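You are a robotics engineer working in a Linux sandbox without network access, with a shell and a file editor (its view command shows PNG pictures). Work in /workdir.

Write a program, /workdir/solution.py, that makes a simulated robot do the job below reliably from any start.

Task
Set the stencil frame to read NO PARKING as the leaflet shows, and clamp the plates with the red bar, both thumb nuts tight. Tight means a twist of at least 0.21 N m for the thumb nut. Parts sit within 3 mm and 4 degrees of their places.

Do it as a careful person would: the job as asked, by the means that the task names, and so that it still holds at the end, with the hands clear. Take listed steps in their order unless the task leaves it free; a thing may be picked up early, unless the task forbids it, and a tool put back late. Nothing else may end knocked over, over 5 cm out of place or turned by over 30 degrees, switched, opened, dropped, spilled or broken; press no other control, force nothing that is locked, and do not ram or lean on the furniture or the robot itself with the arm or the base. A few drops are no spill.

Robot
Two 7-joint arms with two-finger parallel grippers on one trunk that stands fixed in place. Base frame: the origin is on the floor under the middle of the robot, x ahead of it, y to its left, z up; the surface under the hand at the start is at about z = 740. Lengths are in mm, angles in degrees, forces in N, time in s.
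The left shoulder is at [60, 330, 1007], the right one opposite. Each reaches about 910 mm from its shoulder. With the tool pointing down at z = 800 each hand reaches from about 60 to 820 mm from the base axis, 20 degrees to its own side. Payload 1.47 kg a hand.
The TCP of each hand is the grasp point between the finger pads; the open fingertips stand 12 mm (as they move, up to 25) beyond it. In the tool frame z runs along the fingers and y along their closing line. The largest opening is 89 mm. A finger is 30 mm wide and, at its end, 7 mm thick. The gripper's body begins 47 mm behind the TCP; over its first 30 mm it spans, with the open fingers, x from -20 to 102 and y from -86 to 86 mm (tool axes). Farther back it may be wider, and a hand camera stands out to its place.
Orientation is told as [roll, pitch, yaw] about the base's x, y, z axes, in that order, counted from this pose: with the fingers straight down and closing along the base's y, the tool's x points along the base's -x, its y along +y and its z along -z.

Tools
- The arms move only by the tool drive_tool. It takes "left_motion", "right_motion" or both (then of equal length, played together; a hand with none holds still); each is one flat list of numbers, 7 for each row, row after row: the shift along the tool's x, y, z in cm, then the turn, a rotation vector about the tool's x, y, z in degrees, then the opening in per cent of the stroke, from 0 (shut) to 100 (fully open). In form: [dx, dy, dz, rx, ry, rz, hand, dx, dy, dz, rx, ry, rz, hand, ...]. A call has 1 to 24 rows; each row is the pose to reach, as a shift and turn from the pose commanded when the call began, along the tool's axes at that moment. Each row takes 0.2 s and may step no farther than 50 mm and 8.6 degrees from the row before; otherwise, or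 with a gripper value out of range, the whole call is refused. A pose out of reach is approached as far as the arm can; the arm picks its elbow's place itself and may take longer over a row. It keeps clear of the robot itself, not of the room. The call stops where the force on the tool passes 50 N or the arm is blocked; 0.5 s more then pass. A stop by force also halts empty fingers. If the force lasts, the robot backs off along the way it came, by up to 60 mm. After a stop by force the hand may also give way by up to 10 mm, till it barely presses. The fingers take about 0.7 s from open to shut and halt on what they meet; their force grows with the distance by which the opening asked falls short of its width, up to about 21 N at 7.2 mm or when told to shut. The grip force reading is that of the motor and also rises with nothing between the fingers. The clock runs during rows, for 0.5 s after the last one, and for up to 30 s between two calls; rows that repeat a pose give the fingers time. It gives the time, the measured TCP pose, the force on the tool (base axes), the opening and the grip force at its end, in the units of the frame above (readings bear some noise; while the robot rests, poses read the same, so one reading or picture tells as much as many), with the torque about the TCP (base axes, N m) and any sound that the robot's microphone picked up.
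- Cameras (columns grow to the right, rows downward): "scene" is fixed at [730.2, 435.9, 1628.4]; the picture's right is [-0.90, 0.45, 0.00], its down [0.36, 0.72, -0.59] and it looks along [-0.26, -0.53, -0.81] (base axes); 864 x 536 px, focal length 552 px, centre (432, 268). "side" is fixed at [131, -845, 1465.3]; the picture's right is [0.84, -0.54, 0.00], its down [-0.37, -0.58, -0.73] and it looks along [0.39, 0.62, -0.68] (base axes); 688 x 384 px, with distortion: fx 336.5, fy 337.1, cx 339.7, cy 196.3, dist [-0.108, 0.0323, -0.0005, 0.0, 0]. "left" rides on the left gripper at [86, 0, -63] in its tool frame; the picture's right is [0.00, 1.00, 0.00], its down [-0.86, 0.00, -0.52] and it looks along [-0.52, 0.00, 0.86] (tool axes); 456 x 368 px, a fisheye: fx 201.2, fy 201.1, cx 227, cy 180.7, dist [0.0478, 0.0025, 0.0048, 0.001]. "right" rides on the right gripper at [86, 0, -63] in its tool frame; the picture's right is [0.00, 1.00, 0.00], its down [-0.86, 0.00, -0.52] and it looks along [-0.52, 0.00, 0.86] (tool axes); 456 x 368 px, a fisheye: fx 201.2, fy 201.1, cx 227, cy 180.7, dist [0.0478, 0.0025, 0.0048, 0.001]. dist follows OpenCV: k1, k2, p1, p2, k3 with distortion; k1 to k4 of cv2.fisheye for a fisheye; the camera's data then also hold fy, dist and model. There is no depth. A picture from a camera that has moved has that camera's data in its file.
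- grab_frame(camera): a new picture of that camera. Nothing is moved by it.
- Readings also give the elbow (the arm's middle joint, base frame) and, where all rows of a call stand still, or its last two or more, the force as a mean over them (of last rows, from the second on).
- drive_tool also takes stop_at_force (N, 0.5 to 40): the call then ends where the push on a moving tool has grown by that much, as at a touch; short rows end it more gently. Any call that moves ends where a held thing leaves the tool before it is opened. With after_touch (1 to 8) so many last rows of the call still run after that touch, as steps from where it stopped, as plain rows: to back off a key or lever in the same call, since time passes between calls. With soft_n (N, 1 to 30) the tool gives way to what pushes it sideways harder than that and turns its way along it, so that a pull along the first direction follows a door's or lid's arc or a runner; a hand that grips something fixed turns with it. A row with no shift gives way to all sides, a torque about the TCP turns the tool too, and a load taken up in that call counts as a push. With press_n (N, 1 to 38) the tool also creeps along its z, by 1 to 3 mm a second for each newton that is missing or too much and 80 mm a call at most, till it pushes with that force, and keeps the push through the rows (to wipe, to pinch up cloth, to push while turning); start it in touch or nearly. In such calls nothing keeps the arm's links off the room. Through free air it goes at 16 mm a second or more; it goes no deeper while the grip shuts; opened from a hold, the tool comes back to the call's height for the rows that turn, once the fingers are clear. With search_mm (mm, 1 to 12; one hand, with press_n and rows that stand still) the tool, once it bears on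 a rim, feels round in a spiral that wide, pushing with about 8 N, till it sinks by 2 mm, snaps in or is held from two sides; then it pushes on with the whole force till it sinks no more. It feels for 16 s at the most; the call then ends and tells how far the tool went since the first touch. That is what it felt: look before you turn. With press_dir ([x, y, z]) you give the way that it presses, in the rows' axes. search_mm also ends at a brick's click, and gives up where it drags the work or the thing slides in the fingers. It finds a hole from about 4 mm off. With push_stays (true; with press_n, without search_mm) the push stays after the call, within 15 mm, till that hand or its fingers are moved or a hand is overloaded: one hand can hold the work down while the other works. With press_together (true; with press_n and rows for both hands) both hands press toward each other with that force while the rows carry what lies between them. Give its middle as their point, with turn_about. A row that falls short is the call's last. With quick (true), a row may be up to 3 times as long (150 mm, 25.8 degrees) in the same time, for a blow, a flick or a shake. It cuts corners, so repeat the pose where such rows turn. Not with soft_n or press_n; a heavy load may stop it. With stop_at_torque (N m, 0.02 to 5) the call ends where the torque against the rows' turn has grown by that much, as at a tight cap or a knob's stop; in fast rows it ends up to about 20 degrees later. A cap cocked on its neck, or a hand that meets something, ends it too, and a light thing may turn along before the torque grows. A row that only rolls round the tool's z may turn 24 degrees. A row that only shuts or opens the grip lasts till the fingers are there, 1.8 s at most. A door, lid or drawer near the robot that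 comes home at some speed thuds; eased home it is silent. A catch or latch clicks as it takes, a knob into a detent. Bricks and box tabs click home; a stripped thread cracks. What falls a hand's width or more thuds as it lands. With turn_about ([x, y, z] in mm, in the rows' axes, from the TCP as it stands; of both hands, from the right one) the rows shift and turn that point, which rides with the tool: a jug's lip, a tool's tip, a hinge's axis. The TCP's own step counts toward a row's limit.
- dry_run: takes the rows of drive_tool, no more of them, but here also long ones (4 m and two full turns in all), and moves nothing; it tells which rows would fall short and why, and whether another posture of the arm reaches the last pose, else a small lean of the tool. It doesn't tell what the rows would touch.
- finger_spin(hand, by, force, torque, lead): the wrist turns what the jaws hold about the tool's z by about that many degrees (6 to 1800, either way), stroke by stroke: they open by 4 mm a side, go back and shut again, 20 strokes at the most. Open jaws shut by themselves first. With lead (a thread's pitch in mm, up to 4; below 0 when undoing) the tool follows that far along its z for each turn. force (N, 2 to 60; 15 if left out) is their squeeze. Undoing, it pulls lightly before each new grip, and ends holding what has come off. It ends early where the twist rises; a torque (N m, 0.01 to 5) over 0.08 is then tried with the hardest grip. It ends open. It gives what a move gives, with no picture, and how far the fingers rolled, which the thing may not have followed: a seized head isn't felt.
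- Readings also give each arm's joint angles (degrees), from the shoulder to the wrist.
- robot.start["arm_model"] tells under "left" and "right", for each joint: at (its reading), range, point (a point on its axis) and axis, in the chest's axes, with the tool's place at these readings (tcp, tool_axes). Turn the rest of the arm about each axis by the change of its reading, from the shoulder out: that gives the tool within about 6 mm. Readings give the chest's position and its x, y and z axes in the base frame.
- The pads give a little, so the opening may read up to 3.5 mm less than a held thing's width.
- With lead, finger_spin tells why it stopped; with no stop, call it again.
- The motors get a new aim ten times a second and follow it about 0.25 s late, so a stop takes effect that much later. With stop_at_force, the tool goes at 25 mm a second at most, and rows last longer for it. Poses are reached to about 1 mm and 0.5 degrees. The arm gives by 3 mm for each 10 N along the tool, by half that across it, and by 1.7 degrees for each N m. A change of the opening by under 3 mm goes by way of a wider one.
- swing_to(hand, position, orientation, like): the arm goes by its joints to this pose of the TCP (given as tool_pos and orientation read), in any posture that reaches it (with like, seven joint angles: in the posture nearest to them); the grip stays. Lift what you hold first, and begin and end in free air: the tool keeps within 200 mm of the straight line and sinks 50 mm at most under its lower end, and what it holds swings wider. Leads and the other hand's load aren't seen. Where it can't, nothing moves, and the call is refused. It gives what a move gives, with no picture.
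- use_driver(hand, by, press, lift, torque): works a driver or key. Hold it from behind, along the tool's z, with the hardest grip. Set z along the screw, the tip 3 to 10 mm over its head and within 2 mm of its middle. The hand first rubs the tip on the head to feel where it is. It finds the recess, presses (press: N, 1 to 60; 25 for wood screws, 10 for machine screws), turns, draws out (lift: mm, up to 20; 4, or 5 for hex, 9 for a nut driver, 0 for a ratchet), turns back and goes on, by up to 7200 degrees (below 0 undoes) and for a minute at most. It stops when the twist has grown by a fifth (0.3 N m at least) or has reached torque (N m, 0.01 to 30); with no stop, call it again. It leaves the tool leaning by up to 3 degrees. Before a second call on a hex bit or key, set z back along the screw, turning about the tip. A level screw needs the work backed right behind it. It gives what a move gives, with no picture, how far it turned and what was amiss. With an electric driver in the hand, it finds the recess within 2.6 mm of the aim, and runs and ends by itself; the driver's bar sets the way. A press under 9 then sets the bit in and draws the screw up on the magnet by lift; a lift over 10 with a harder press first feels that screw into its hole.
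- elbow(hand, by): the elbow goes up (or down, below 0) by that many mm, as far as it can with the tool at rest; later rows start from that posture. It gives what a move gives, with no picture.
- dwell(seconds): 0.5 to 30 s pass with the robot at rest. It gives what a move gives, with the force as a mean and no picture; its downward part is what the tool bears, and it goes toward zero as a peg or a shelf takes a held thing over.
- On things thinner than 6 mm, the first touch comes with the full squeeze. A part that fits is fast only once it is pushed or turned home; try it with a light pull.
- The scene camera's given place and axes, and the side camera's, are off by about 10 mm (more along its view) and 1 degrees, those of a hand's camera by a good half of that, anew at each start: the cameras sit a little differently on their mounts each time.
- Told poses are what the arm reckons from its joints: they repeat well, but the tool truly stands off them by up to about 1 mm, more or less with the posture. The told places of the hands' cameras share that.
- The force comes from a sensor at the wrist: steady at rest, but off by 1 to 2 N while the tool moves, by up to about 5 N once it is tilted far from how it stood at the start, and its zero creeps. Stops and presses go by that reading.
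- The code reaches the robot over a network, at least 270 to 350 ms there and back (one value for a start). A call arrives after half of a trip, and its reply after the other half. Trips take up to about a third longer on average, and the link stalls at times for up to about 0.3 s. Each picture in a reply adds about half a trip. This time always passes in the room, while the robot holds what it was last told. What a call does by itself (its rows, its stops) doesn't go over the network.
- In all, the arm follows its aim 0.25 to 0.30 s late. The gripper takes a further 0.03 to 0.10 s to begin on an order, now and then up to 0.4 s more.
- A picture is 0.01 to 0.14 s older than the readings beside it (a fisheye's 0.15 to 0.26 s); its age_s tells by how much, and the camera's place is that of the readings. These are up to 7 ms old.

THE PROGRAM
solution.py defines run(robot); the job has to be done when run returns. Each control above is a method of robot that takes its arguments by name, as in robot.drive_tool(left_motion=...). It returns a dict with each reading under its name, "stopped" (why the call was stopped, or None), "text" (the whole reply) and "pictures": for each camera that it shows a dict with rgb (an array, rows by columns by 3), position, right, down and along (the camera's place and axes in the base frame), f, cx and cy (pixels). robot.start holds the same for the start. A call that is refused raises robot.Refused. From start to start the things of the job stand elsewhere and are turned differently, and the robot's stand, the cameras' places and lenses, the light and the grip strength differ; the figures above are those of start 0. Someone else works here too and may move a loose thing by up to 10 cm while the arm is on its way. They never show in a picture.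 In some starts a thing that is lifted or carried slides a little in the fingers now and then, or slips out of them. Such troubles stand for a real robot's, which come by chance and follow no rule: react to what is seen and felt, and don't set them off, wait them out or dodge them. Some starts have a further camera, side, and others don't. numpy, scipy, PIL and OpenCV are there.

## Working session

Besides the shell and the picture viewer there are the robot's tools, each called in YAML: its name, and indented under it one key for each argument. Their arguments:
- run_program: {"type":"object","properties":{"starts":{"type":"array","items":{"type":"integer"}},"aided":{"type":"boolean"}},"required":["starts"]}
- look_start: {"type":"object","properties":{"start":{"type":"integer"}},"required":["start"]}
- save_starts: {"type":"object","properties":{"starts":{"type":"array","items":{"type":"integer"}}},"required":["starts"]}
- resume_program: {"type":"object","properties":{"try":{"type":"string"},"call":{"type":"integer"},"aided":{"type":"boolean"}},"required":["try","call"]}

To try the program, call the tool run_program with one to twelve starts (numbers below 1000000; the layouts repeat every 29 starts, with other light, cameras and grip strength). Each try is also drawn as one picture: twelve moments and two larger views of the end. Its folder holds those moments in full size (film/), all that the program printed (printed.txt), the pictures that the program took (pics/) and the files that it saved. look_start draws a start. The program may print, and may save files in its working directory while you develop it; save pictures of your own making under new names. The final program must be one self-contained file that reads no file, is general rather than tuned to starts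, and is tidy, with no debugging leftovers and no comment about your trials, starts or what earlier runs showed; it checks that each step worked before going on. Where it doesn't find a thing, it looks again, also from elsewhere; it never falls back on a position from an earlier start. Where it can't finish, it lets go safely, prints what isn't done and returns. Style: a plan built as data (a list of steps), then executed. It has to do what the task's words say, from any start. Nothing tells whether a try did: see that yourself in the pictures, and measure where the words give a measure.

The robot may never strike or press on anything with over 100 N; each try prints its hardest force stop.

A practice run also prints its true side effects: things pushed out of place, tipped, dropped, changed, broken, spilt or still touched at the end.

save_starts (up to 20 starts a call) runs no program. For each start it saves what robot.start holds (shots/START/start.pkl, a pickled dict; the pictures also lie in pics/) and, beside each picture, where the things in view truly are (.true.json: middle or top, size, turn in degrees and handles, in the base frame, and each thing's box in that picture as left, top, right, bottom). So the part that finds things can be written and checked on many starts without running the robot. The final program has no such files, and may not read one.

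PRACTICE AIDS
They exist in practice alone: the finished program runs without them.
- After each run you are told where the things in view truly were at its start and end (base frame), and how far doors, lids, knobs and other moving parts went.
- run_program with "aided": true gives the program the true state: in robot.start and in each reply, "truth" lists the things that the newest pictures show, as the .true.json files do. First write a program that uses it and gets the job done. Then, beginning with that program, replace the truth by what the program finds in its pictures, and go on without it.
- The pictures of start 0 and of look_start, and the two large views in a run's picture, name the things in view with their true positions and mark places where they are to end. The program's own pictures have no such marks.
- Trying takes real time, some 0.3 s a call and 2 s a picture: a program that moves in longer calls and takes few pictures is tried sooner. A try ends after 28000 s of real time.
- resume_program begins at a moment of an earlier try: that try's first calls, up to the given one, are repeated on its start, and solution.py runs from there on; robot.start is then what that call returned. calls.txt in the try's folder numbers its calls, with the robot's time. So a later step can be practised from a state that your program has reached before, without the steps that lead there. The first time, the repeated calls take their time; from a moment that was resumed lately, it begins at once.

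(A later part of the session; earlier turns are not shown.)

View /workdir/v/s0_scene.png

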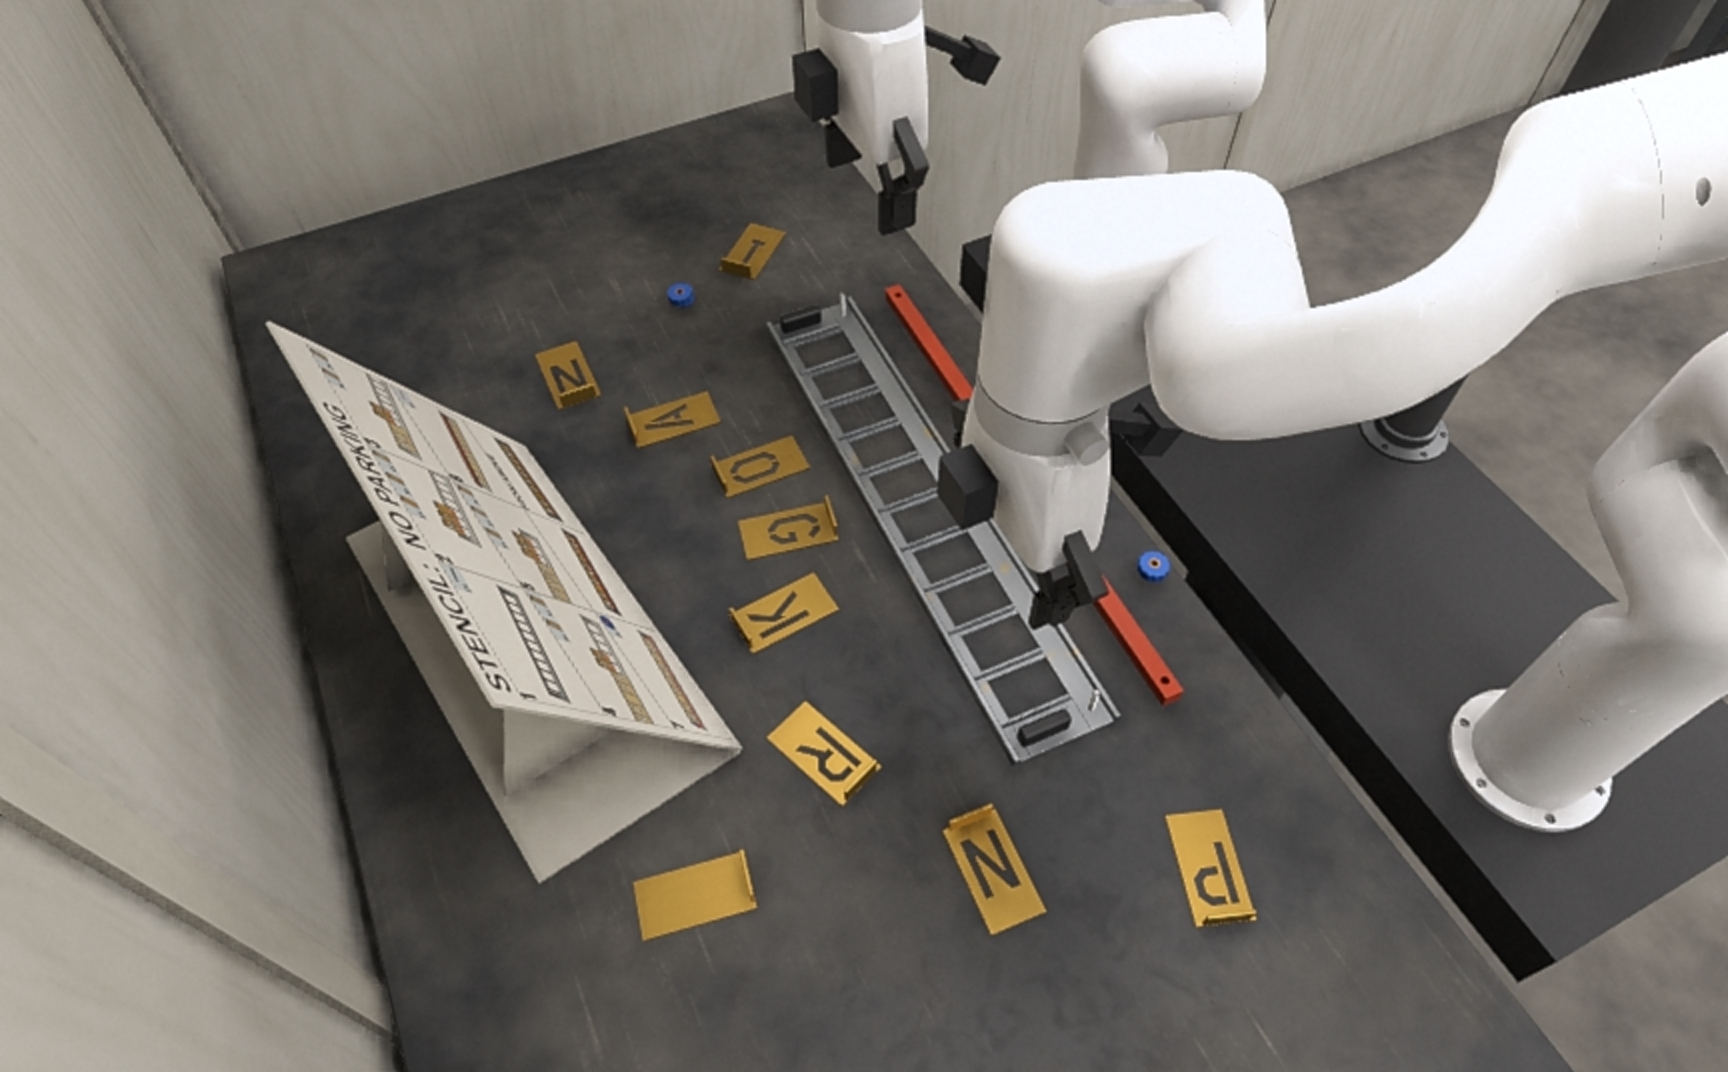

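View /workdir/v/s0_right.png

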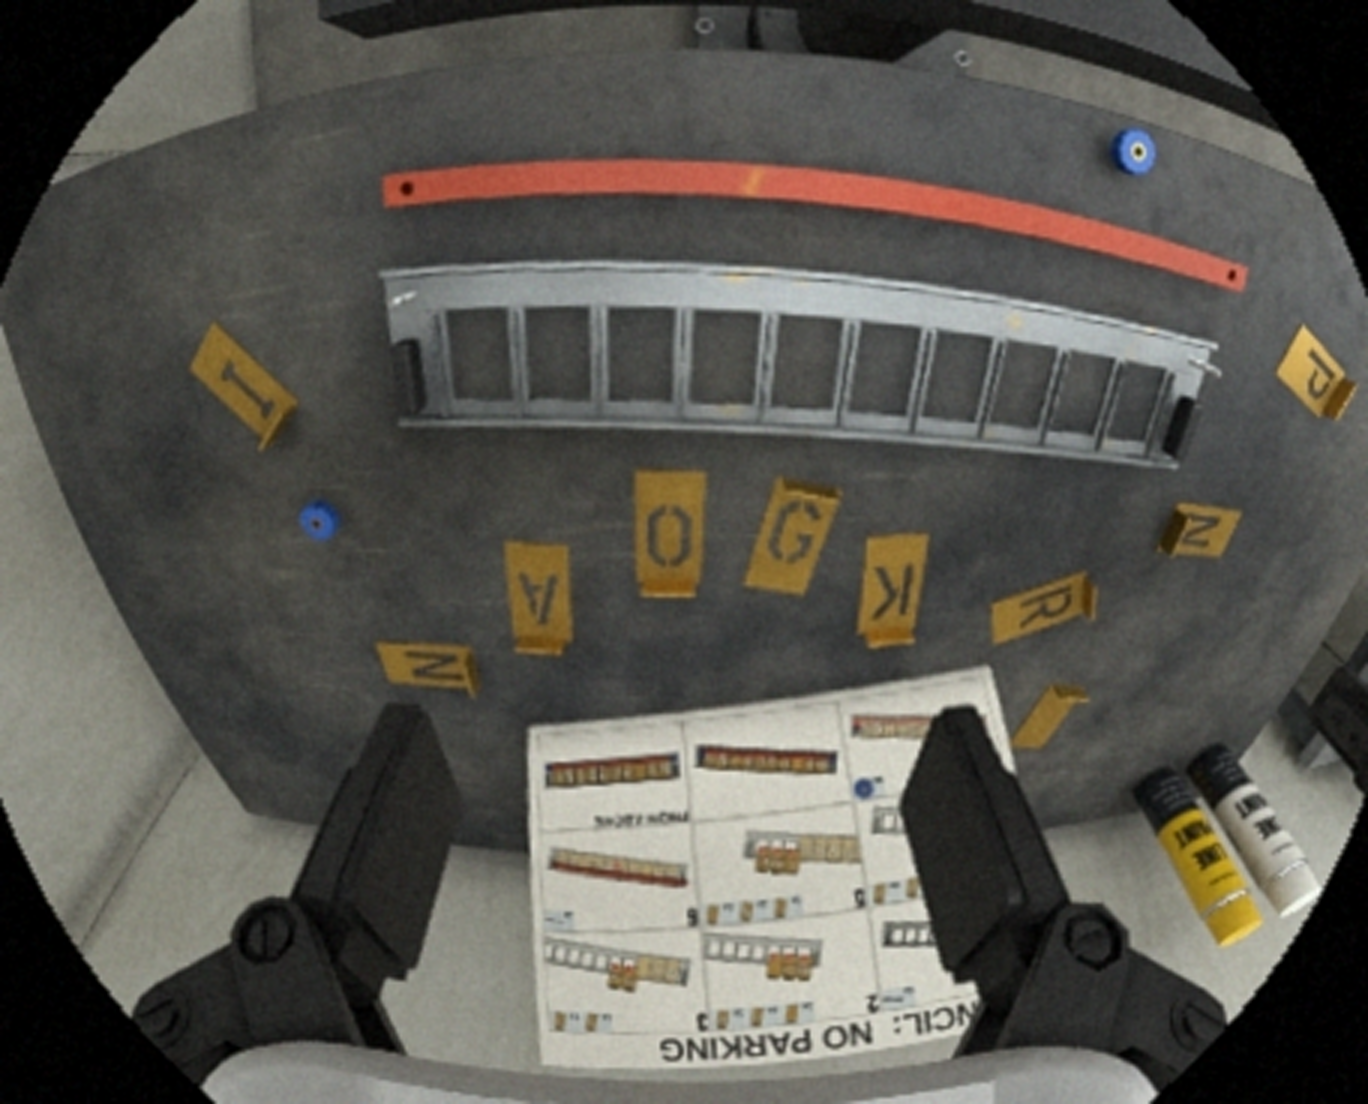

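```bash
cd /workdir && python3 -c "
import pickle,cv2,numpy as np
for g in range(4):
    ims=[]
    for s in range(g*8,min(29,g*8+8)):
        d=pickle.load(open(f'shots/{s}/start.pkl','rb'))
        im=d['pictures']['scene']['rgb'][:,:,::-1].copy()
        im=cv2.resize(im,(648,402),interpolation=cv2.INTER_AREA)
        cv2.putText(im,str(s),(5,25),0,1,(0,255,0),2)
        ims.append(im)
    while len(ims)<9: ims.append(np.zeros_like(ims[0]))
    cv2.imwrite(f'v/m{g}.png',np.vstack([np.hstack(ims[i*3:i*3+3]) for i in range(3)]))
"
```

```text
(no output)
```

View /workdir/v/m0.png

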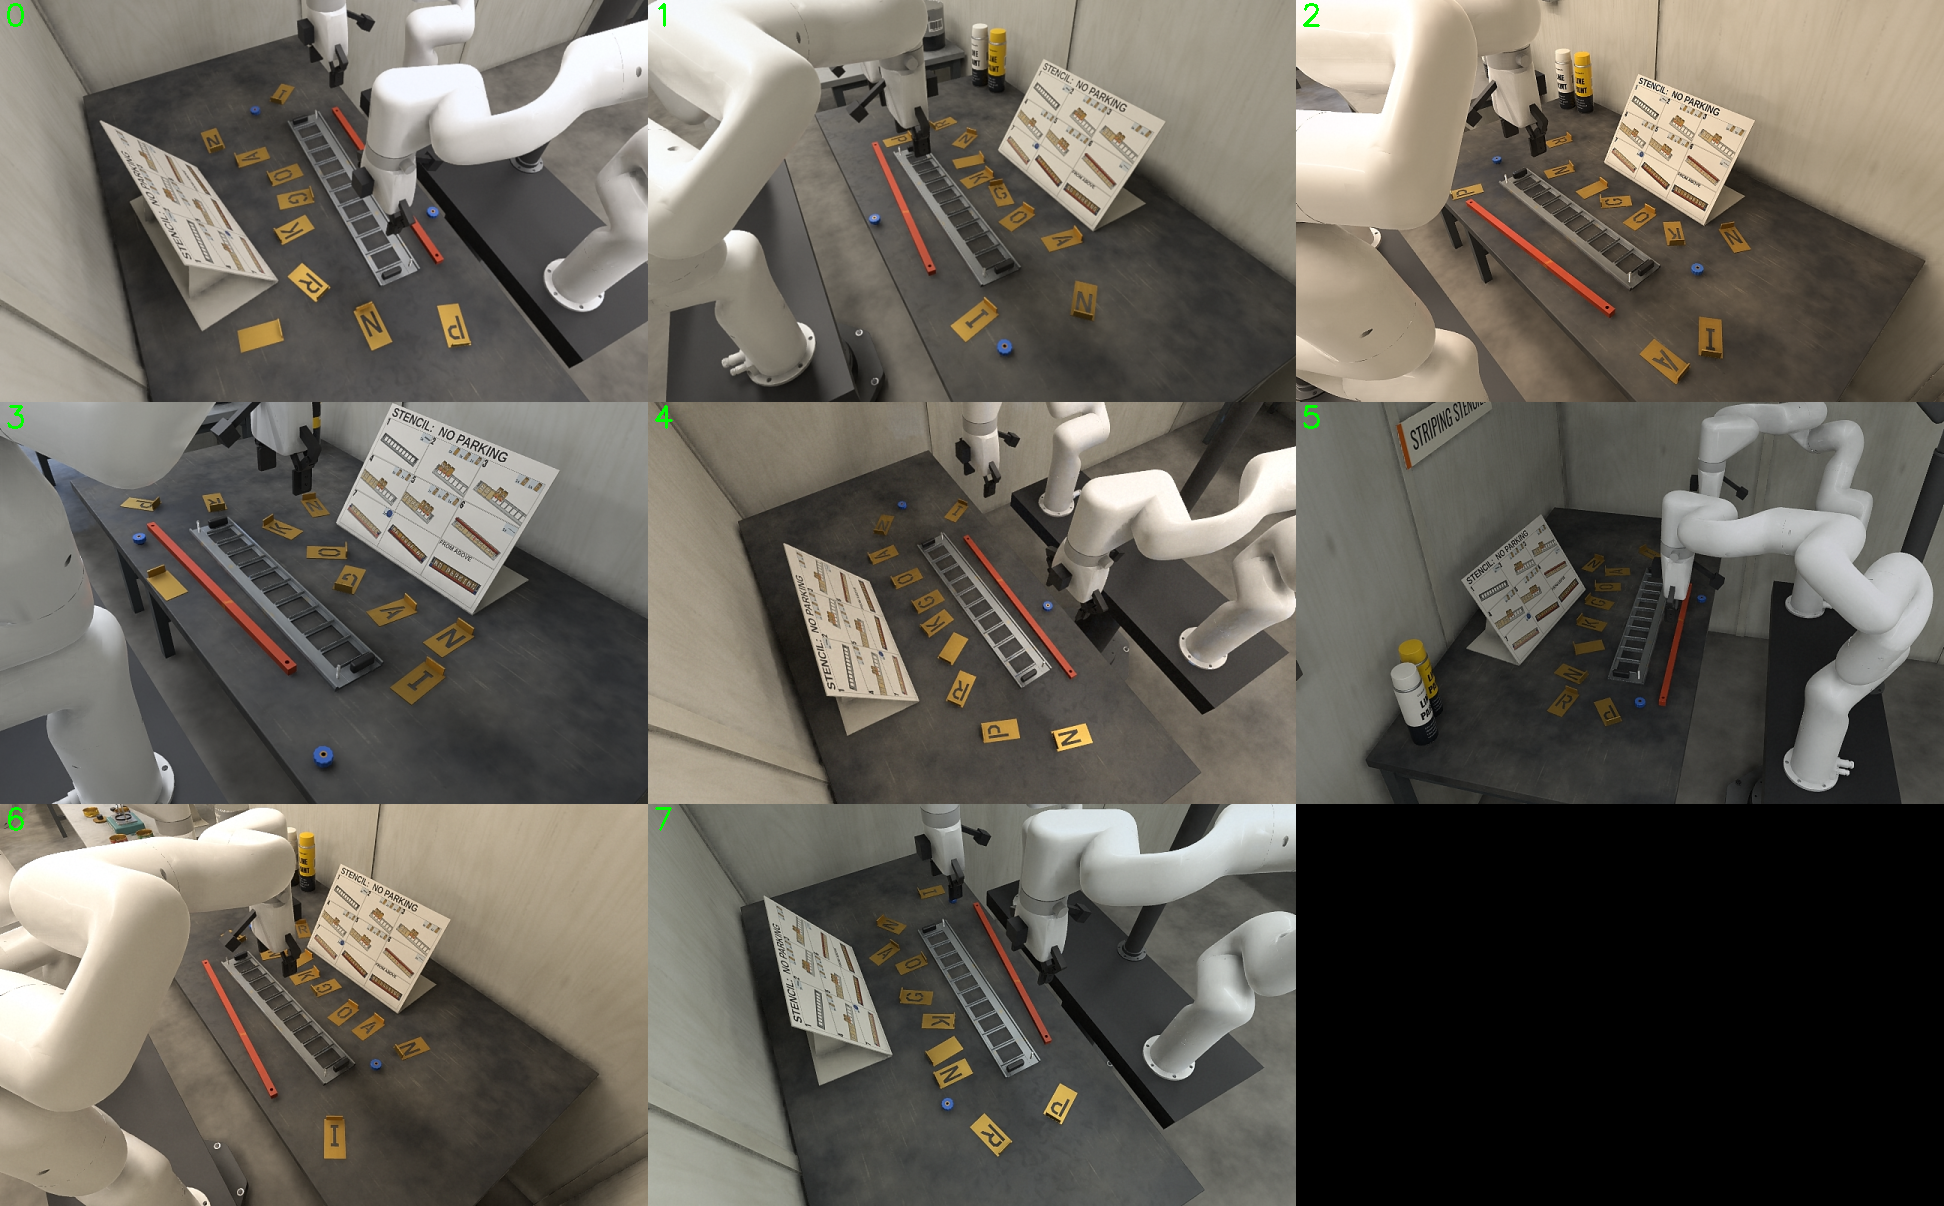

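View /workdir/v/m1.png

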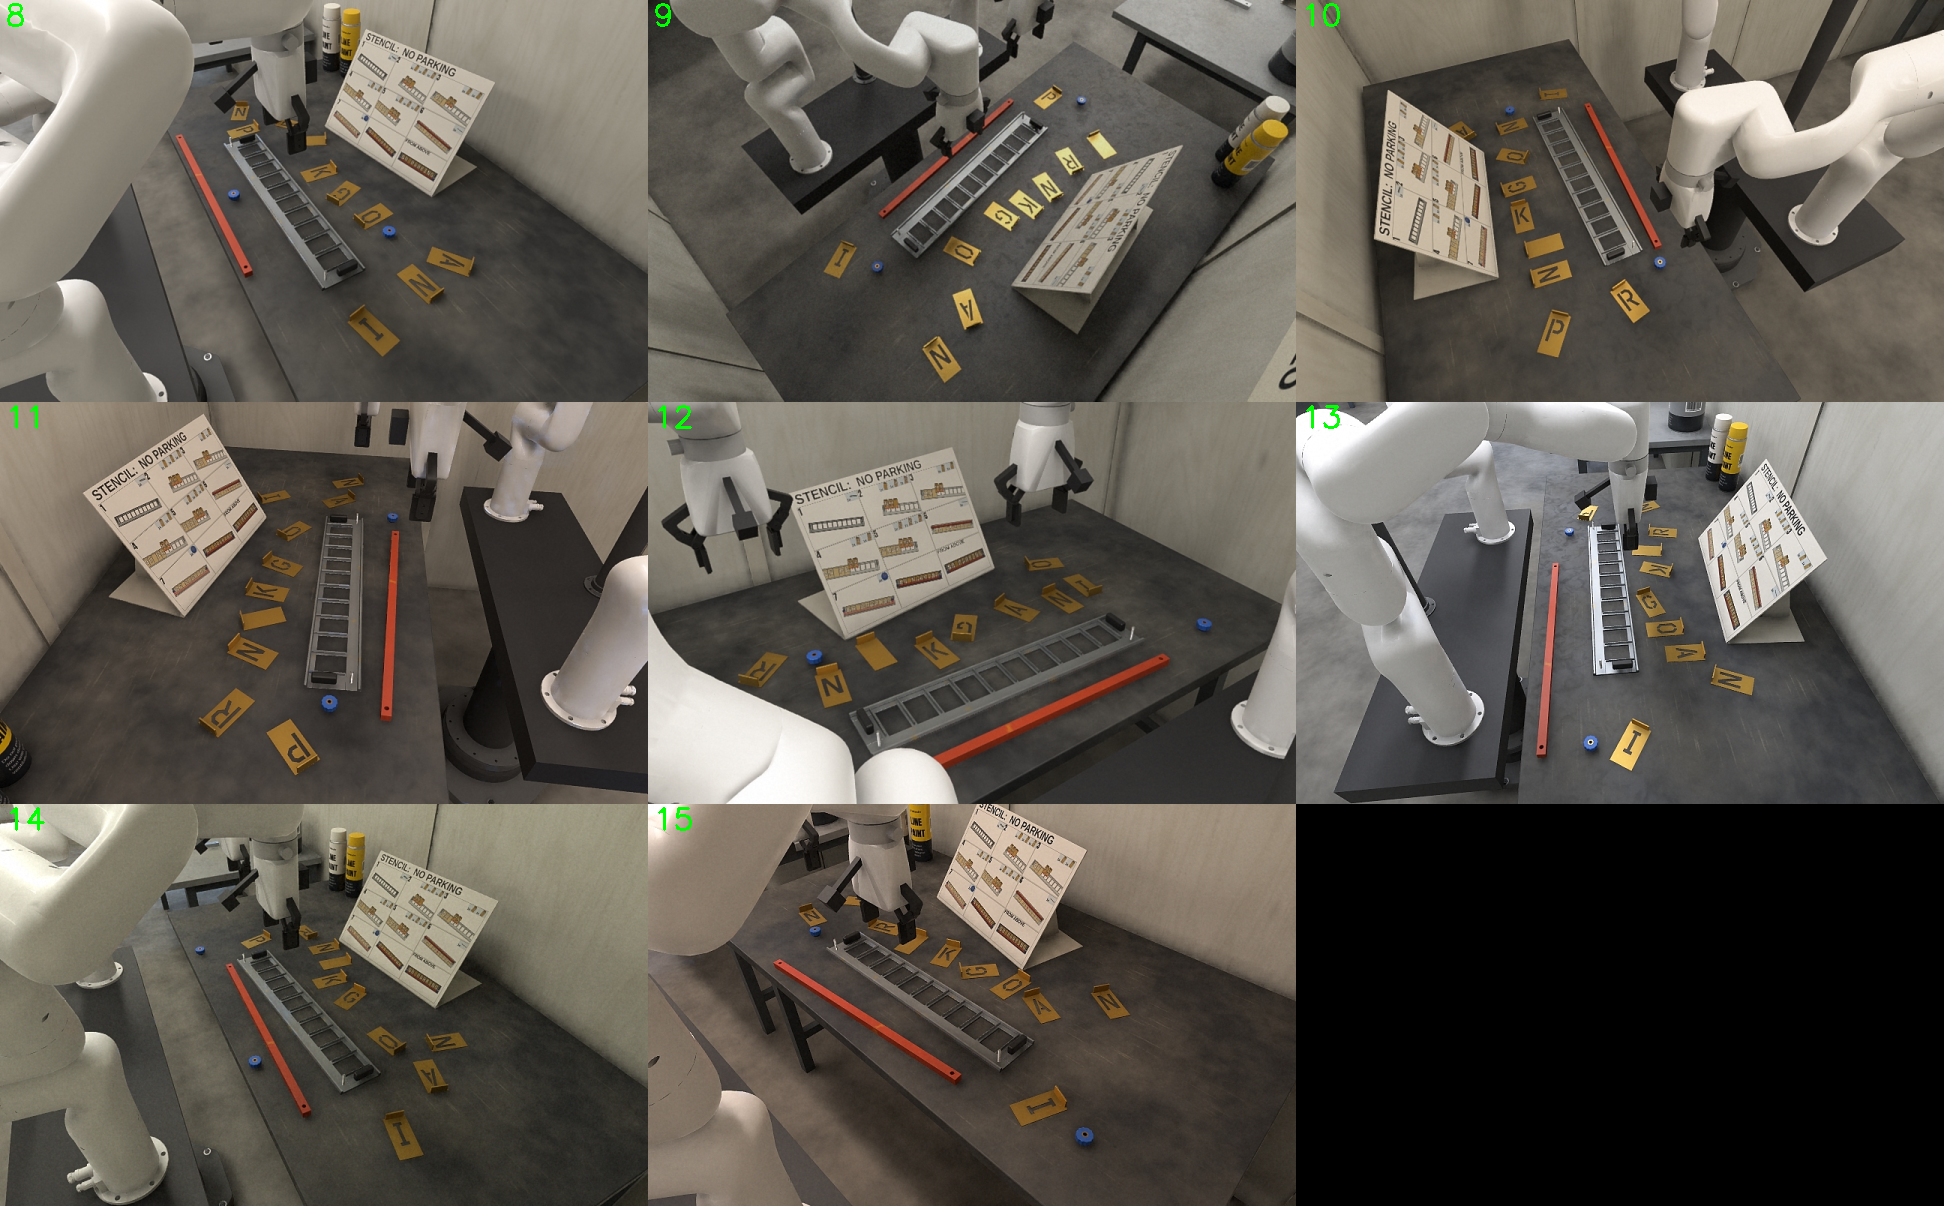

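look_start:
  start: 24

```text
clock: 0.0
left_tool_pos: [457.0, 197.9, 1025.0]
left_orientation: [0.0, 0.0, -0.1]
left_wrist_force: [0.0, 0.0, 0.0]
left_torque: [0.0, 0.0, 0.0]
left_opening: 88.9
left_finger_force: 0.1
left_joint angles: [74.7, -18.8, -49.4, 119.2, -14.8, 73.9, -149.0]
left_elbow: [82.1, 400.1, 1295.1]
right_tool_pos: [503.6, -192.7, 978.1]
right_orientation: [0.0, -0.1, -0.1]
right_wrist_force: [0.0, 0.0, 0.0]
right_torque: [0.0, 0.0, 0.0]
right_opening: 88.9
right_finger_force: 0.0
right_joint angles: [-69.4, 27.7, 98.0, 115.2, -29.0, 71.3, -140.3]
right_elbow: [154.0, -432.9, 1270.0]
chest position: [0.1, 0.0, 1007.0]
chest axes: [[1.0, -0.0004, 0.0], [0.0004, 1.0, 0.0], [0.0, 0.0, 1.0]]
pictures: runs/003_start24/pics/000_scene.png, runs/003_start24/pics/000_right.png, runs/003_start24/pics/000_left.png, runs/003_start24/pics/000_side.png
```

```bash
cd /workdir && python3 -c "
import pickle,cv2,numpy as np
d=pickle.load(open('/workdir/shots/24/start.pkl','rb'))
a=cv2.resize(d['pictures']['right']['rgb'][:,:,::-1],None,fx=2,fy=2,interpolation=cv2.INTER_CUBIC)
b=cv2.resize(d['pictures']['left']['rgb'][:,:,::-1],None,fx=2,fy=2,interpolation=cv2.INTER_CUBIC)
cv2.imwrite('v/a.png',np.hstack([a,b]))
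"; grep -h -o '"name": "stencil frame[^}]*' shots/24/pics/*.true.json
```

```text
"name": "stencil frame", "centre": [383.0, -2.0, 758.0], "size": [578.0, 106.0, 36.0], "yaw": 92.0, "tilt": 0, "foot_top_z": [740.0, 776.0], "box": [3, 41, 292, 137]
"name": "stencil frame", "centre": [383.0, -2.0, 758.0], "size": [578.0, 106.0, 36.0], "yaw": 92.0, "tilt": 0, "foot_top_z": [740.0, 776.0], "box": [145, 6, 470, 127]
"name": "stencil frame", "centre": [383.0, -2.0, 758.0], "size": [578.0, 106.0, 36.0], "yaw": 92.0, "tilt": 0, "foot_top_z": [740.0, 776.0], "box": [367, 242, 609, 369]
"name": "stencil frame", "centre": [383.0, -2.0, 758.0], "size": [578.0, 106.0, 36.0], "yaw": 92.0, "tilt": 0, "foot_top_z": [740.0, 776.0], "box": [285, 141, 427, 275]
```

View /workdir/v/a.png

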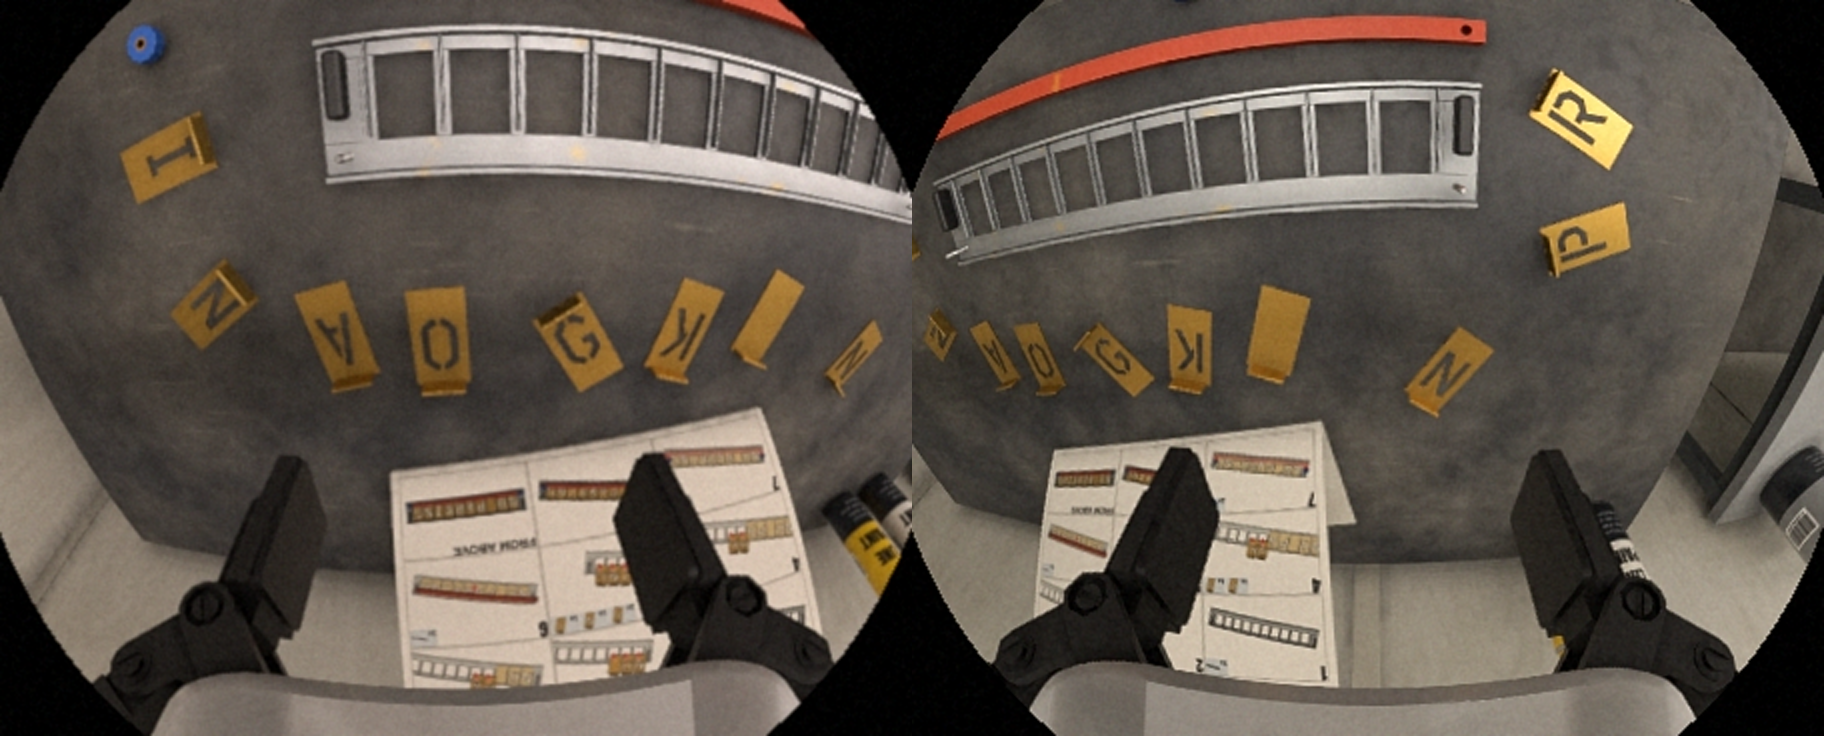

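```bash
mkdir -p /workdir/dev && cd /workdir && cat > dev/base.py <<'EOF'
import numpy as np, cv2, pickle, time, os
from scipy.spatial.transform import Rotation as Rot
DOWN = np.diag([-1.0, 1.0, -1.0])
def rz(d): return Rot.from_euler('z', d, degrees=True).as_matrix()
def ry(d): return Rot.from_euler('y', d, degrees=True).as_matrix()
def rx(d): return Rot.from_euler('x', d, degrees=True).as_matrix()
def rpy(o): return Rot.from_euler('xyz', o, degrees=True).as_matrix() @ DOWN
class Dev:
    def __init__(s, robot):
        s.r = robot; s.st = dict(robot.start); s.n = 0
        s.cmd = {h: s.pose(h) for h in ('left', 'right')}
        s.op = {h: min(100, s.st[h + '_opening'] / 0.889) for h in ('left', 'right')}
        s.log = []
    def pose(s, h): return np.array(s.st[h + '_tool_pos'], float), rpy(s.st[h + '_orientation'])
    def upd(s, rep):
        s.st.update(rep); return rep
    def show(s, h, tag=''):
        t = s.st
        print(tag, 't', t['clock'], t[h + '_tool_pos'], t[h + '_orientation'], 'F', t[h + '_wrist_force'], 'T', t[h + '_torque'], 'op', t[h + '_opening'], t[h + '_finger_force'], 'q', t[h + '_joint angles'], 'stop', t['stopped'])
    def go(s, h, p=None, R=None, op=None, step=45, astep=8, hold=0, **kw):
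        p0, R0 = s.cmd[h]
        p = p0 if p is None else np.array(p, float); R = R0 if R is None else R
        if op is not None: s.op[h] = op
        rv = Rot.from_matrix(R0.T @ R).as_rotvec(degrees=True)
        n = int(max(1, np.ceil(np.linalg.norm(p - p0) / step), np.ceil(np.linalg.norm(rv) / astep)))
        way = [(p0 + (p - p0) * i / n, R0 @ Rot.from_rotvec(rv * i / n, degrees=True).as_matrix()) for i in range(1, n + 1)]
        way += [way[-1]] * hold
        while way:
            part, way = way[:24], way[24:]
            a, A = s.cmd[h]; rows = []
            for q, Q in part:
                rows += list(A.T @ (q - a) / 10) + list(Rot.from_matrix(A.T @ Q).as_rotvec(degrees=True)) + [s.op[h]]
            rep = s.upd(s.r.drive_tool(**{h + '_motion': [float(v) for v in rows]}, **kw))
            s.cmd[h] = part[-1]
            if rep['stopped'] or 'press_n' in kw or np.linalg.norm(s.pose(h)[0] - part[-1][0]) > 5:
                s.cmd[h] = s.pose(h); break
        return rep
    def pic(s, cam, tag=''):
        rep = s.r.grab_frame(camera=cam)
        s.log.append(dict(tag=tag, cam=cam, pic=rep['pictures'][cam], st={k: v for k, v in s.st.items() if k not in ('pictures',)}, truth=rep.get('truth')))
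        return rep
    def save(s): pickle.dump(s.log, open('log.pkl', 'wb'))
EOF
cat > dev/e1.py <<'EOF'
def run(robot):
    d = Dev(robot)
    print(os.getcwd(), os.listdir('.'), os.path.exists('/workdir/dev'), os.cpu_count())
    print([m for m in dir(robot) if not m.startswith('_')])
    print(robot.start.get('truth'))
    h = 'right'
    d.go('left', [350, 400, 1000])
    # leaflet
    c = np.array([768, -162, 873.]); nrm = rz(10) @ np.array([-0.85, 0, 0.53]); up = rz(10) @ np.array([0.53, 0, 0.85]); side = rz(10) @ np.array([0, 1., 0])
    R = rz(10) @ ry(-45) @ DOWN
    first = True
    for v in (75, -15, -85):
        for u in (130, 0, -130):
            cam = c + up * v + side * u + nrm * 135
            p = cam - R @ np.array([86, 0, -63.])
            rep = d.go(h, p, R, hold=2)
            if first: print(rep['text'], rep.keys(), rep['pictures'].keys())
            d.show(h)
            rep = d.pic(h, f'leaf {u} {v}')
            if first: print(rep['text'], rep.keys())
            first = False
    d.go(h, [480, -300, 900], DOWN)
    for p, yaw in [([430, -400, 830], 0), ([400, -400, 800], 0), ([440, -300, 780], 0), ([390, -400, 800], -90), ([350, -330, 800], -90), ([350, -380, 800], -180), ([370, -300, 800], -180),([370, -300, 900], -180), ([514, -256, 830], -180),([540, -290, 790], -90), ([560, -256, 790], 0), ([540, -520, 790], 0), ([499, -520, 790], 0), ([310, -400, 790], 0)]:
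        if abs(yaw) == 180 and 0: pass
        cy = d.st[h + '_orientation'][2]
        d.go(h, p, rz(yaw * 0.999) @ DOWN, hold=2); d.show(h); d.pic(h, f'{p} {yaw}')
    d.go(h, [400, -300, 900], DOWN)
    for op in (50, 25, 10, 0):
        d.go(h, op=op, hold=3); d.show(h); d.pic(h, f'op{op}')
    d.pic('scene'); d.pic('side')
    d.save()
EOF
cat dev/base.py dev/e1.py > solution.py
```

```text
(no output)
```

run_program:
  starts: [0]
  aided: true

```text
start 0: the program ran to its end; ended at 80 s after 59 calls; force stops 0; side effects: none; picture: runs/004_start0/film.png
truly, at the start (base frame, mm): stencil frame middle [388.0, -145.0, 758.0], turned -92.0 degrees; letter n plate middle [511.0, 211.0, 750.0], turned 176.0 degrees; letter o plate middle [514.0, -256.0, 750.0], turned -91.0 degrees; blank plate middle [732.0, 123.0, 750.0], turned 80.0 degrees; letter p plate middle [354.0, 286.0, 750.0], turned -20.0 degrees; letter a plate middle [571.0, -357.0, 750.0], turned -94.0 degrees; letter r plate middle [589.0, 58.0, 750.0], turned 21.0 degrees; letter k plate middle [563.0, -85.0, 750.0], turned -85.0 degrees; letter i plate middle [392.0, -566.0, 750.0], turned -48.0 degrees; letter n plate middle [651.0, -470.0, 750.0], turned -1.0 degrees; letter g plate middle [521.0, -169.0, 750.0], turned 78.0 degrees; clamp bar middle [287.0, -134.0, 748.0], turned -92.0 degrees; thumb nut middle [234.0, 31.0, 749.0], turned 154.0 degrees; thumb nut middle [499.0, -520.0, 749.0], turned -150.0 degrees; leaflet middle [781.0, -164.0, 873.0], turned -80.0 degrees
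truly, at the end (base frame, mm): stencil frame middle [388.0, -145.0, 758.0], turned -92.0 degrees; letter n plate middle [511.0, 211.0, 750.0], turned 176.0 degrees; letter o plate middle [514.0, -256.0, 750.0], turned -91.0 degrees; blank plate middle [732.0, 123.0, 750.0], turned 80.0 degrees; letter p plate middle [354.0, 286.0, 750.0], turned -20.0 degrees; letter a plate middle [571.0, -357.0, 750.0], turned -94.0 degrees; letter r plate middle [589.0, 58.0, 750.0], turned 21.0 degrees; letter k plate middle [563.0, -85.0, 750.0], turned -85.0 degrees; letter i plate middle [392.0, -566.0, 750.0], turned -48.0 degrees; letter n plate middle [651.0, -470.0, 750.0], turned -1.0 degrees; letter g plate middle [521.0, -169.0, 750.0], turned 78.0 degrees; clamp bar middle [287.0, -134.0, 748.0], turned -92.0 degrees; thumb nut middle [234.0, 31.0, 749.0], turned 154.0 degrees; thumb nut middle [499.0, -520.0, 749.0], turned -150.0 degrees; leaflet middle [781.0, -164.0, 873.0], turned -80.0 degrees
0.1 q [-73.8, 22.8, 74.4, 145.0, -40.2, 35.5, -146.2] stop None
 t 39.9 [390.5, -400.3, 800.0] [0.2, 0.0, -89.7] F [-0.1, 0.5, 0.0] T [-0.08, -0.02, 0.0] op 88.8 0.0 q [-126.9, 14.4, 111.2, 154.8, -25.1, 32.9, -83.9] stop None
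 t 42.1 [349.9, -330.1, 799.6] [0.2, 0.0, -89.7] F [-0.3, 0.4, 0.1] T [-0.05, -0.05, 0.01] op 88.8 0.0 q [-133.2, 22.6, 126.5, 163.4, -32.7, 34.8, -67.0] stop None
 t 46.3 [350.2, -380.0, 800.2] [0.1, -0.2, -179.7] F [-0.4, 0.2, -0.1] T [-0.02, -0.06, 0.01] op 88.8 0.0 q [-152.5, 17.8, 138.3, 163.1, -22.6, 32.6, 6.2] stop None
 t 48.5 [370.2, -299.4, 800.3] [0.0, 0.0, -179.7] F [0.0, 0.0, 0.0] T [0.01, 0.0, 0.01] op 88.8 0.0 q [-139.8, 13.1, 142.6, 160.3, -15.5, 31.1, 16.5] stop None
 t 51.0 [369.9, -299.7, 900.0] [0.0, 0.0, -179.7] F [-0.4, 0.0, 0.1] T [0.02, -0.07, -0.01] op 88.8 0.1 q [-141.1, 31.2, 147.4, 153.2, -19.8, 55.6, 21.5] stop None
 t 53.6 [514.4, -255.1, 829.3] [0.0, 0.0, -179.7] F [-0.1, -0.3, 0.1] T [0.06, -0.01, -0.01] op 88.8 0.1 q [-132.2, -13.0, 141.1, 129.1, 12.3, 41.4, 0.1] stop None
 t 57.8 [540.8, -289.7, 789.9] [-0.2, 0.0, -89.9] F [-0.1, -0.2, 0.0] T [0.03, -0.02, 0.0] op 88.8 0.1 q [-143.1, -21.9, 147.6, 124.9, 19.0, 38.1, -98.8] stop None
 t 62.0 [560.2, -255.3, 790.3] [-0.1, 0.1, 0.1] F [-0.2, -0.1, 0.0] T [0.02, -0.03, 0.0] op 88.8 0.0 q [-162.8, -22.2, 171.1, 120.0, 5.3, 38.4, -175.3] stop None
 t 63.6 [557.4, -286.7, 790.1] [-0.8, -0.1, -0.4] F [0.0, -0.3, 0.0] T [0.03, 0.0, -0.01] op 88.8 0.1 q [-169.9, -21.0, 175.0, 121.7, 1.6, 37.3, -175.5] stop None
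 t 65.2 [552.0, -305.0, 790.0] [-1.4, -0.3, -0.9] F [-0.3, -0.4, 0.0] T [0.05, -0.05, 0.0] op 88.8 0.1 q [-170.3, -20.0, 173.5, 123.4, 1.3, 36.5, -176.5] stop None
 t 67.1 [490.7, -326.9, 790.6] [-2.1, -0.3, -1.2] F [-0.4, -0.2, 0.0] T [0.04, -0.06, 0.01] op 88.8 0.0 q [-174.3, -10.6, 175.4, 137.1, -2.5, 32.1, -175.5] stop None
 t 71.4 [401.5, -300.0, 899.3] [-0.1, 0.2, 0.2] F [0.0, 0.0, 0.1] T [0.01, 0.0, 0.0] op 43.9 0.0 q [-151.8, 21.0, 157.4, 148.1, -10.2, 52.1, -166.8] stop None
 t 73.8 [401.5, -300.0, 899.3] [-0.1, 0.2, 0.2] F [0.0, 0.0, 0.2] T [0.0, 0.0, 0.0] op 22.1 0.0 q [-151.8, 21.0, 157.4, 148.1, -10.2, 52.1, -166.8] stop None
 t 76.2 [401.5, -300.0, 899.3] [-0.1, 0.2, 0.2] F [0.1, 0.0, 0.1] T [0.0, 0.01, 0.0] op 8.2 0.1 q [-151.8, 21.0, 157.4, 148.1, -10.2, 52.1, -166.8] stop None
 t 78.6 [401.5, -300.0, 899.3] [-0.1, 0.2, 0.2] F [-0.1, 0.0, 0.1] T [0.0, -0.02, 0.01] op 0.0 15.7 q [-151.8, 21.0, 157.4, 148.1, -10.2, 52.1, -166.8] stop None
```

```bash
cd /workdir; ls runs/004_start0 runs/004_start0/pics | head -60; head -c 9000 runs/004_start0/printed.txt | cut -c1-700; cat runs/004_start0/calls.txt | head -5 | cut -c1-200
```

```text
runs/004_start0:
calls.txt
film
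film.png
log.pkl
pics
printed.txt
solution.py

runs/004_start0/pics:
000_left.json
000_left.png
000_right.json
000_right.png
000_scene.json
000_scene.png
000_side.json
000_side.png
004_right.json
004_right.png
006_right.json
006_right.png
008_right.json
008_right.png
011_right.json
011_right.png
014_right.json
014_right.png
016_right.json
016_right.png
019_right.json
019_right.png
021_right.json
021_right.png
023_right.json
023_right.png
027_right.json
027_right.png
030_right.json
030_right.png
032_right.json
032_right.png
035_right.json
035_right.png
037_right.json
037_right.png
040_right.json
040_right.png
042_right.json
042_right.png
044_right.json
044_right.png
047_right.json
047_right.png
049_right.json
049_right.png
052_right.json
052_right.png
054_right.json
054_right.png
/workdir/runs/004_start0 ['.link', 'solution.py', 'printed.txt', 'pics'] True 2
['Refused', 'start']
[{'name': 'stencil frame', 'centre': [388.0, -145.0, 758.0], 'size': [578.0, 106.0, 36.0], 'yaw': -92.0, 'tilt': 0, 'foot_top_z': [740.0, 776.0]}, {'name': 'letter n plate', 'centre': [511.0, 211.0, 750.0], 'size': [47.0, 90.0, 20.0], 'yaw': 176.0, 'tilt': 0, 'foot_top_z': [740.0, 760.0], 'handles': [[508.0, 168.0, 753.0]]}, {'name': 'letter o plate', 'centre': [514.0, -256.0, 750.0], 'size': [47.0, 90.0, 20.0], 'yaw': -91.0, 'tilt': 0, 'foot_top_z': [740.0, 760.0], 'handles': [[557.0, -257.0, 753.0]]}, {'name': 'blank plate', 'centre': [732.0, 123.0, 750.0], 'size': [47.0, 90.0, 20.0], 'yaw': 80.0, 'tilt': 0, 'foot_top_z': [740.0, 760.0], 'handles': [[689.0, 131.0, 753.0]]}, {'name': 'lette
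clock: 5.8
left_tool_pos: [349.7, 400.0, 1000.0]
left_orientation: [0.1, -0.1, -0.3]
left_wrist_force: [-0.2, -0.1, 0.2]
left_mean force: [-0.17, -0.08, 0.18]
left_torque: [0.02, -0.02, -0.01]
left_opening: 88.8
left_finger_force: 0.1
left_joint angles: [25.6, -42.5, -30.4, 142.2, -20.6, 76.8, -173.3]
left_elbow: [-76.8, 425.0, 1254.1]
right_tool_pos: [775.0, -27.9, 1024.6]
right_orientation: [-0.1, -44.8, 9.9]
right_wrist_force: [-0.8, 0.3, -0.2]
right_mean force: [-0.35, 0.47, -0.32]
right_torque: [-0.02, -0.14, -0.02]
right_opening: 88.8
right_finger_force: 0.0
right_joint angles: [44.4, 37.0, -27.0, 80.0, 7.1, 22.8, -166.7]
right_elbow: [229.1, -197.1, 1213.2]
right joints allow a turn about the tool's z of: [360.0, -40.0]
chest position: [-0.0, 0.2, 1006.9]
chest axes: [[1.0, 0.0, 0.0], [0.0, 1.0, 0.0], [0.0, 0.0, 1.0]] dict_keys(['stopped', 'text', 'clock', 'left_tool_pos', 'left_orientation', 'left_wrist_force', 'left_mean force', 'left_torque', 'left_opening', 'left_finger_force', 'left_joint angles', 'left_elbow', 'right_tool_pos', 'right_orientation', 'right_wrist_force', 'right_mean force', 'right_torque', 'right_opening', 'right_finger_force', 'right_joint angles', 'right_elbow', "right joints allow a turn about the tool's z of", 'chest position', 'chest axes', 'truth', 'pictures']) dict_keys([])
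 t 5.8 [775.0, -27.9, 1024.6] [-0.1, -44.8, 9.9] F [-0.8, 0.3, -0.2] T [-0.02, -0.14, -0.02] op 88.8 0.0 q [44.4, 37.0, -27.0, 80.0, 7.1, 22.8, -166.7] stop None
taken dict_keys(['stopped', 'text', 'taken', 'truth', 'pictures'])
 t 8.3 [797.6, -155.9, 1024.5] [0.0, -45.1, 10.0] F [-0.6, -0.1, -0.3] T [0.02, -0.1, 0.02] op 88.8 0.1 q [13.4, 29.7, -0.2, 88.0, -7.7, 17.5, -170.3] stop None
 t 10.7 [821.2, -283.8, 1025.0] [0.0, -45.1, 10.0] F [-1.0, -0.1, -0.7] T [0.03, -0.19, 0.0] op 88.8 0.1 q [-20.5, 34.1, 29.0, 85.5, -21.2, 19.9, -175.2] stop None
 t 13.9 [728.1, -36.4, 948.0] [0.0, -45.1, 10.0] F [-1.0, -0.3, -0.5] T [0.04, -0.18, 0.03] op 88.8 0.0 q [14.6, 31.0, 9.6, 95.1, -54.5, 15.6, -120.9] stop None
 t 16.4 [750.8, -163.8, 947.8] [0.0, -45.1, 10.0] F [-1.1, 0.0, -0.7] T [0.02, -0.2, 0.01] op 88.8 0.0 q [-3.8, 28.5, 15.9, 102.2, -48.1, 7.3, -137.3] stop None
 t 18.8 [774.0, -292.0, 947.8] [0.1, -45.1, 9.9] F [-0.8, 0.1, -0.5] T [0.02, -0.15, 0.01] op 88.8 0.0 q [-28.5, 32.8, 31.9, 102.0, -39.8, 6.7, -159.7] stop None
 t 21.8 [691.5, -42.8, 888.8] [0.0, -45.1, 10.0] F [-1.1, 0.0, -0.4] T [0.01, -0.17, 0.0] op 88.8 0.0 q [28.9, 30.9, -9.0, 103.1, -66.3, 5.0, -102.6] stop None
 t 24.2 [714.1, -170.8, 888.4] [0.0, -45.1, 9.9] F [-1.0, -0.2, -0.7] T [0.05, -0.2, 0.02] op 88.8 0.0 q [13.0, 28.8, -7.4, 108.2, -67.3, -5.4, -112.7] stop None
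 t 26.8 [736.9, -299.1, 888.7] [0.0, -45.1, 10.0] F [-1.1, -0.4, -0.5] T [0.05, -0.18, 0.03] op 88.8 0.1 q [-23.6, 32.4, 20.2, 108.3, -61.4, -4.3, -137.7] stop None
 t 31.3 [430.1, -399.0, 830.0] [0.0, 0.0, 0.1] F [-0.2, 0.1, 0.3] T [-0.02, -0.03, 0.01] op 88.8 0.0 q [-108.6, 27.3, 96.9, 144.5, -39.1, 46.2, -161.6] stop None
 t 33.3 [400.5, -399.1, 800.3] [0.0, 0.0, 0.1] F [0.1, 0.2, 0.2] T [-0.03, 0.0, 0.0] op 88.8 0.1 q [-111.5, 26.8, 95.4, 150.9, -43.7, 40.6, -159.6] stop None
 t 35.7 [440.1, -299.3, 780.3] [-0.1, 0.0, 0.1] F [0.1, -0.1, -0.1] T [0.03, 0.01, 0.01] op 88.8 0.1 q [-73.8, 22.8, 74.4, 145.0, -40.2, 35.5, -146.2] stop None
 t 39.9 [390.5, -400.3, 800.0] [0.2, 0.0, -89.7] F [-0.1, 0.5, 0.0] T [-0.08, -0.02, 0.0] op 88.8 0.0 q [-126.9, 14.4, 111.2, 154.8, -25.1, 32.9, -83.9] stop None
 t 42.1 [349.9, -330.1, 799.6] [0.2, 0.0, -89.7] F [-0.3, 0.4, 0.1] T [-0.05, -0.05, 0.01] op 88.8 0.0 q [-133.2, 22.6, 126.5, 163.4, -32.7, 34.8, -67.0] stop None
 t 46.3 [350.2, -380.0, 800.2] [0.1, -0.2, -179.7] F [-0.4, 0.2, -0.1] T [-0.02, -0.06, 0.01] op 88.8 0.0 q [-152.5, 17.8, 138.3, 163.1, -22.6, 32.6, 6.2] stop None
 t 48.5 [370.2, -299.4, 800.3] [0.0, 0.0, -179.7] F [0.0, 0.0, 0.0] T [0.01, 0.0, 0.01] op 88.8 0.0 q [-139.8, 13.1, 142.6, 160.3, -15.5, 31.1, 16.5] stop None
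 t 51.0 [369.9, -299.7, 900.0] [0.0, 0.0, -179.7] F [-0.4, 0.0, 0.1] T [0.02, -0.07, -0.01] op 88.8 0.1 q [-141.1, 31.2, 147.4, 153.2, -19.8, 55.6, 21.5] stop None
 t 53.6 [514.4, -255.1, 829.3] [0.0, 0.0, -179.7] F [-0.1, -0.3, 0.1] T [0.06, -0.01, -0.01] op 88.8 0.1 q [-132.2, -13.0, 141.1, 129.1, 12.3, 41.4, 0.1] stop None
 t 57.8 [540.8, -289.7, 789.9] [-0.2, 0.0, -89.9] F [-0.1, -0.2, 0.0] T [0.03, -0.02, 0.0] op 88.8 0.1 q [-143.1, -21.9, 147.6, 124.9, 19.0, 38.1, -98.8] stop None
 t 62.0 [560.2, -255.3, 790.3] [-0.1, 0.1, 0.1] F [-0.2, -0.1, 0.0] T [0.02, -0.03, 0.0] op 88.8 0.0 q [-162.8, -22.2, 171.1, 120.0, 5.3, 38.4, -175.3] stop None
 t 63.6 [557.4, -286.7, 790.1] [-0.8, -0.1, -0.4] F [0.0, -0.3, 0.0] T [0.03, 0.0, -0.01] op 88.8 0.1 q [-169.9, -21.0, 175.0, 121.7, 1.6, 37.3, -175.5] stop None
 t 65.2 [552.0, -305.0, 790.0] [-1.4, -0.3, -0.9] F [-0.3, -0.4, 0.0] T [0.05, -0.05, 0.0] op 88.8 0.1 q [-170.3, -20.0, 173.5, 123.4, 1.3, 36.5, -176.5] stop None
 t 67.1 [490.7, -326.9, 790.6] [-2.1, -0.3, -1.2] F [-0.4, -0.2, 0.0] T [0.04, -0.06, 0.01] op 88.8 0.0 q [-174.3, -10.6, 175.4, 137.1, -2.5, 32.1, -175.5] stop None
 t 71.4 [401.5, -300.0, 899.3] [-0.1, 0.2, 0.2] F [0.0, 0.0, 0.1] T [0.01, 0.0, 0.0] op 43.9 0.0 q [-151.8, 21.0, 157.4, 148.1, -10.2, 52.1, -166.8] stop None
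 t 73.8 [401.5, -300.0, 899.3] [-0.1, 0.2, 0.2] F [0.0, 0.0, 0.2] T [0.0, 0.0, 0.0] op 22.1 0.0 q [-151.8, 21.0, 157.4, 148.1, -10.2, 52.1, -166.8] stop None
 t 76.2 [401.5, -300.0, 899.3] [-0.1, 0.2, 0.2] F [0.1, 0.0, 0.1] T [0.0, 0.01, 0.0] op 8.2 0.1 q [-151.8, 21.0, 157.4, 148.1, -10.2, 52.1, -166.8] stop None
 t 78.6 [401.5, -300.0, 899.3] [-0.1, 0.2, 0.2] F [-0.1, 0.0, 0.1] T [0.0, -0.02, 0.01] op 0.0 15.7 q [-151.8, 21.0, 157.4, 148.1, -10.2, 52.1, -166.8] stop None
1 2.4 s drive_tool
2 5.8 s drive_tool
3 6.1 s grab_frame
4 8.3 s drive_tool
5 8.7 s grab_frame
```

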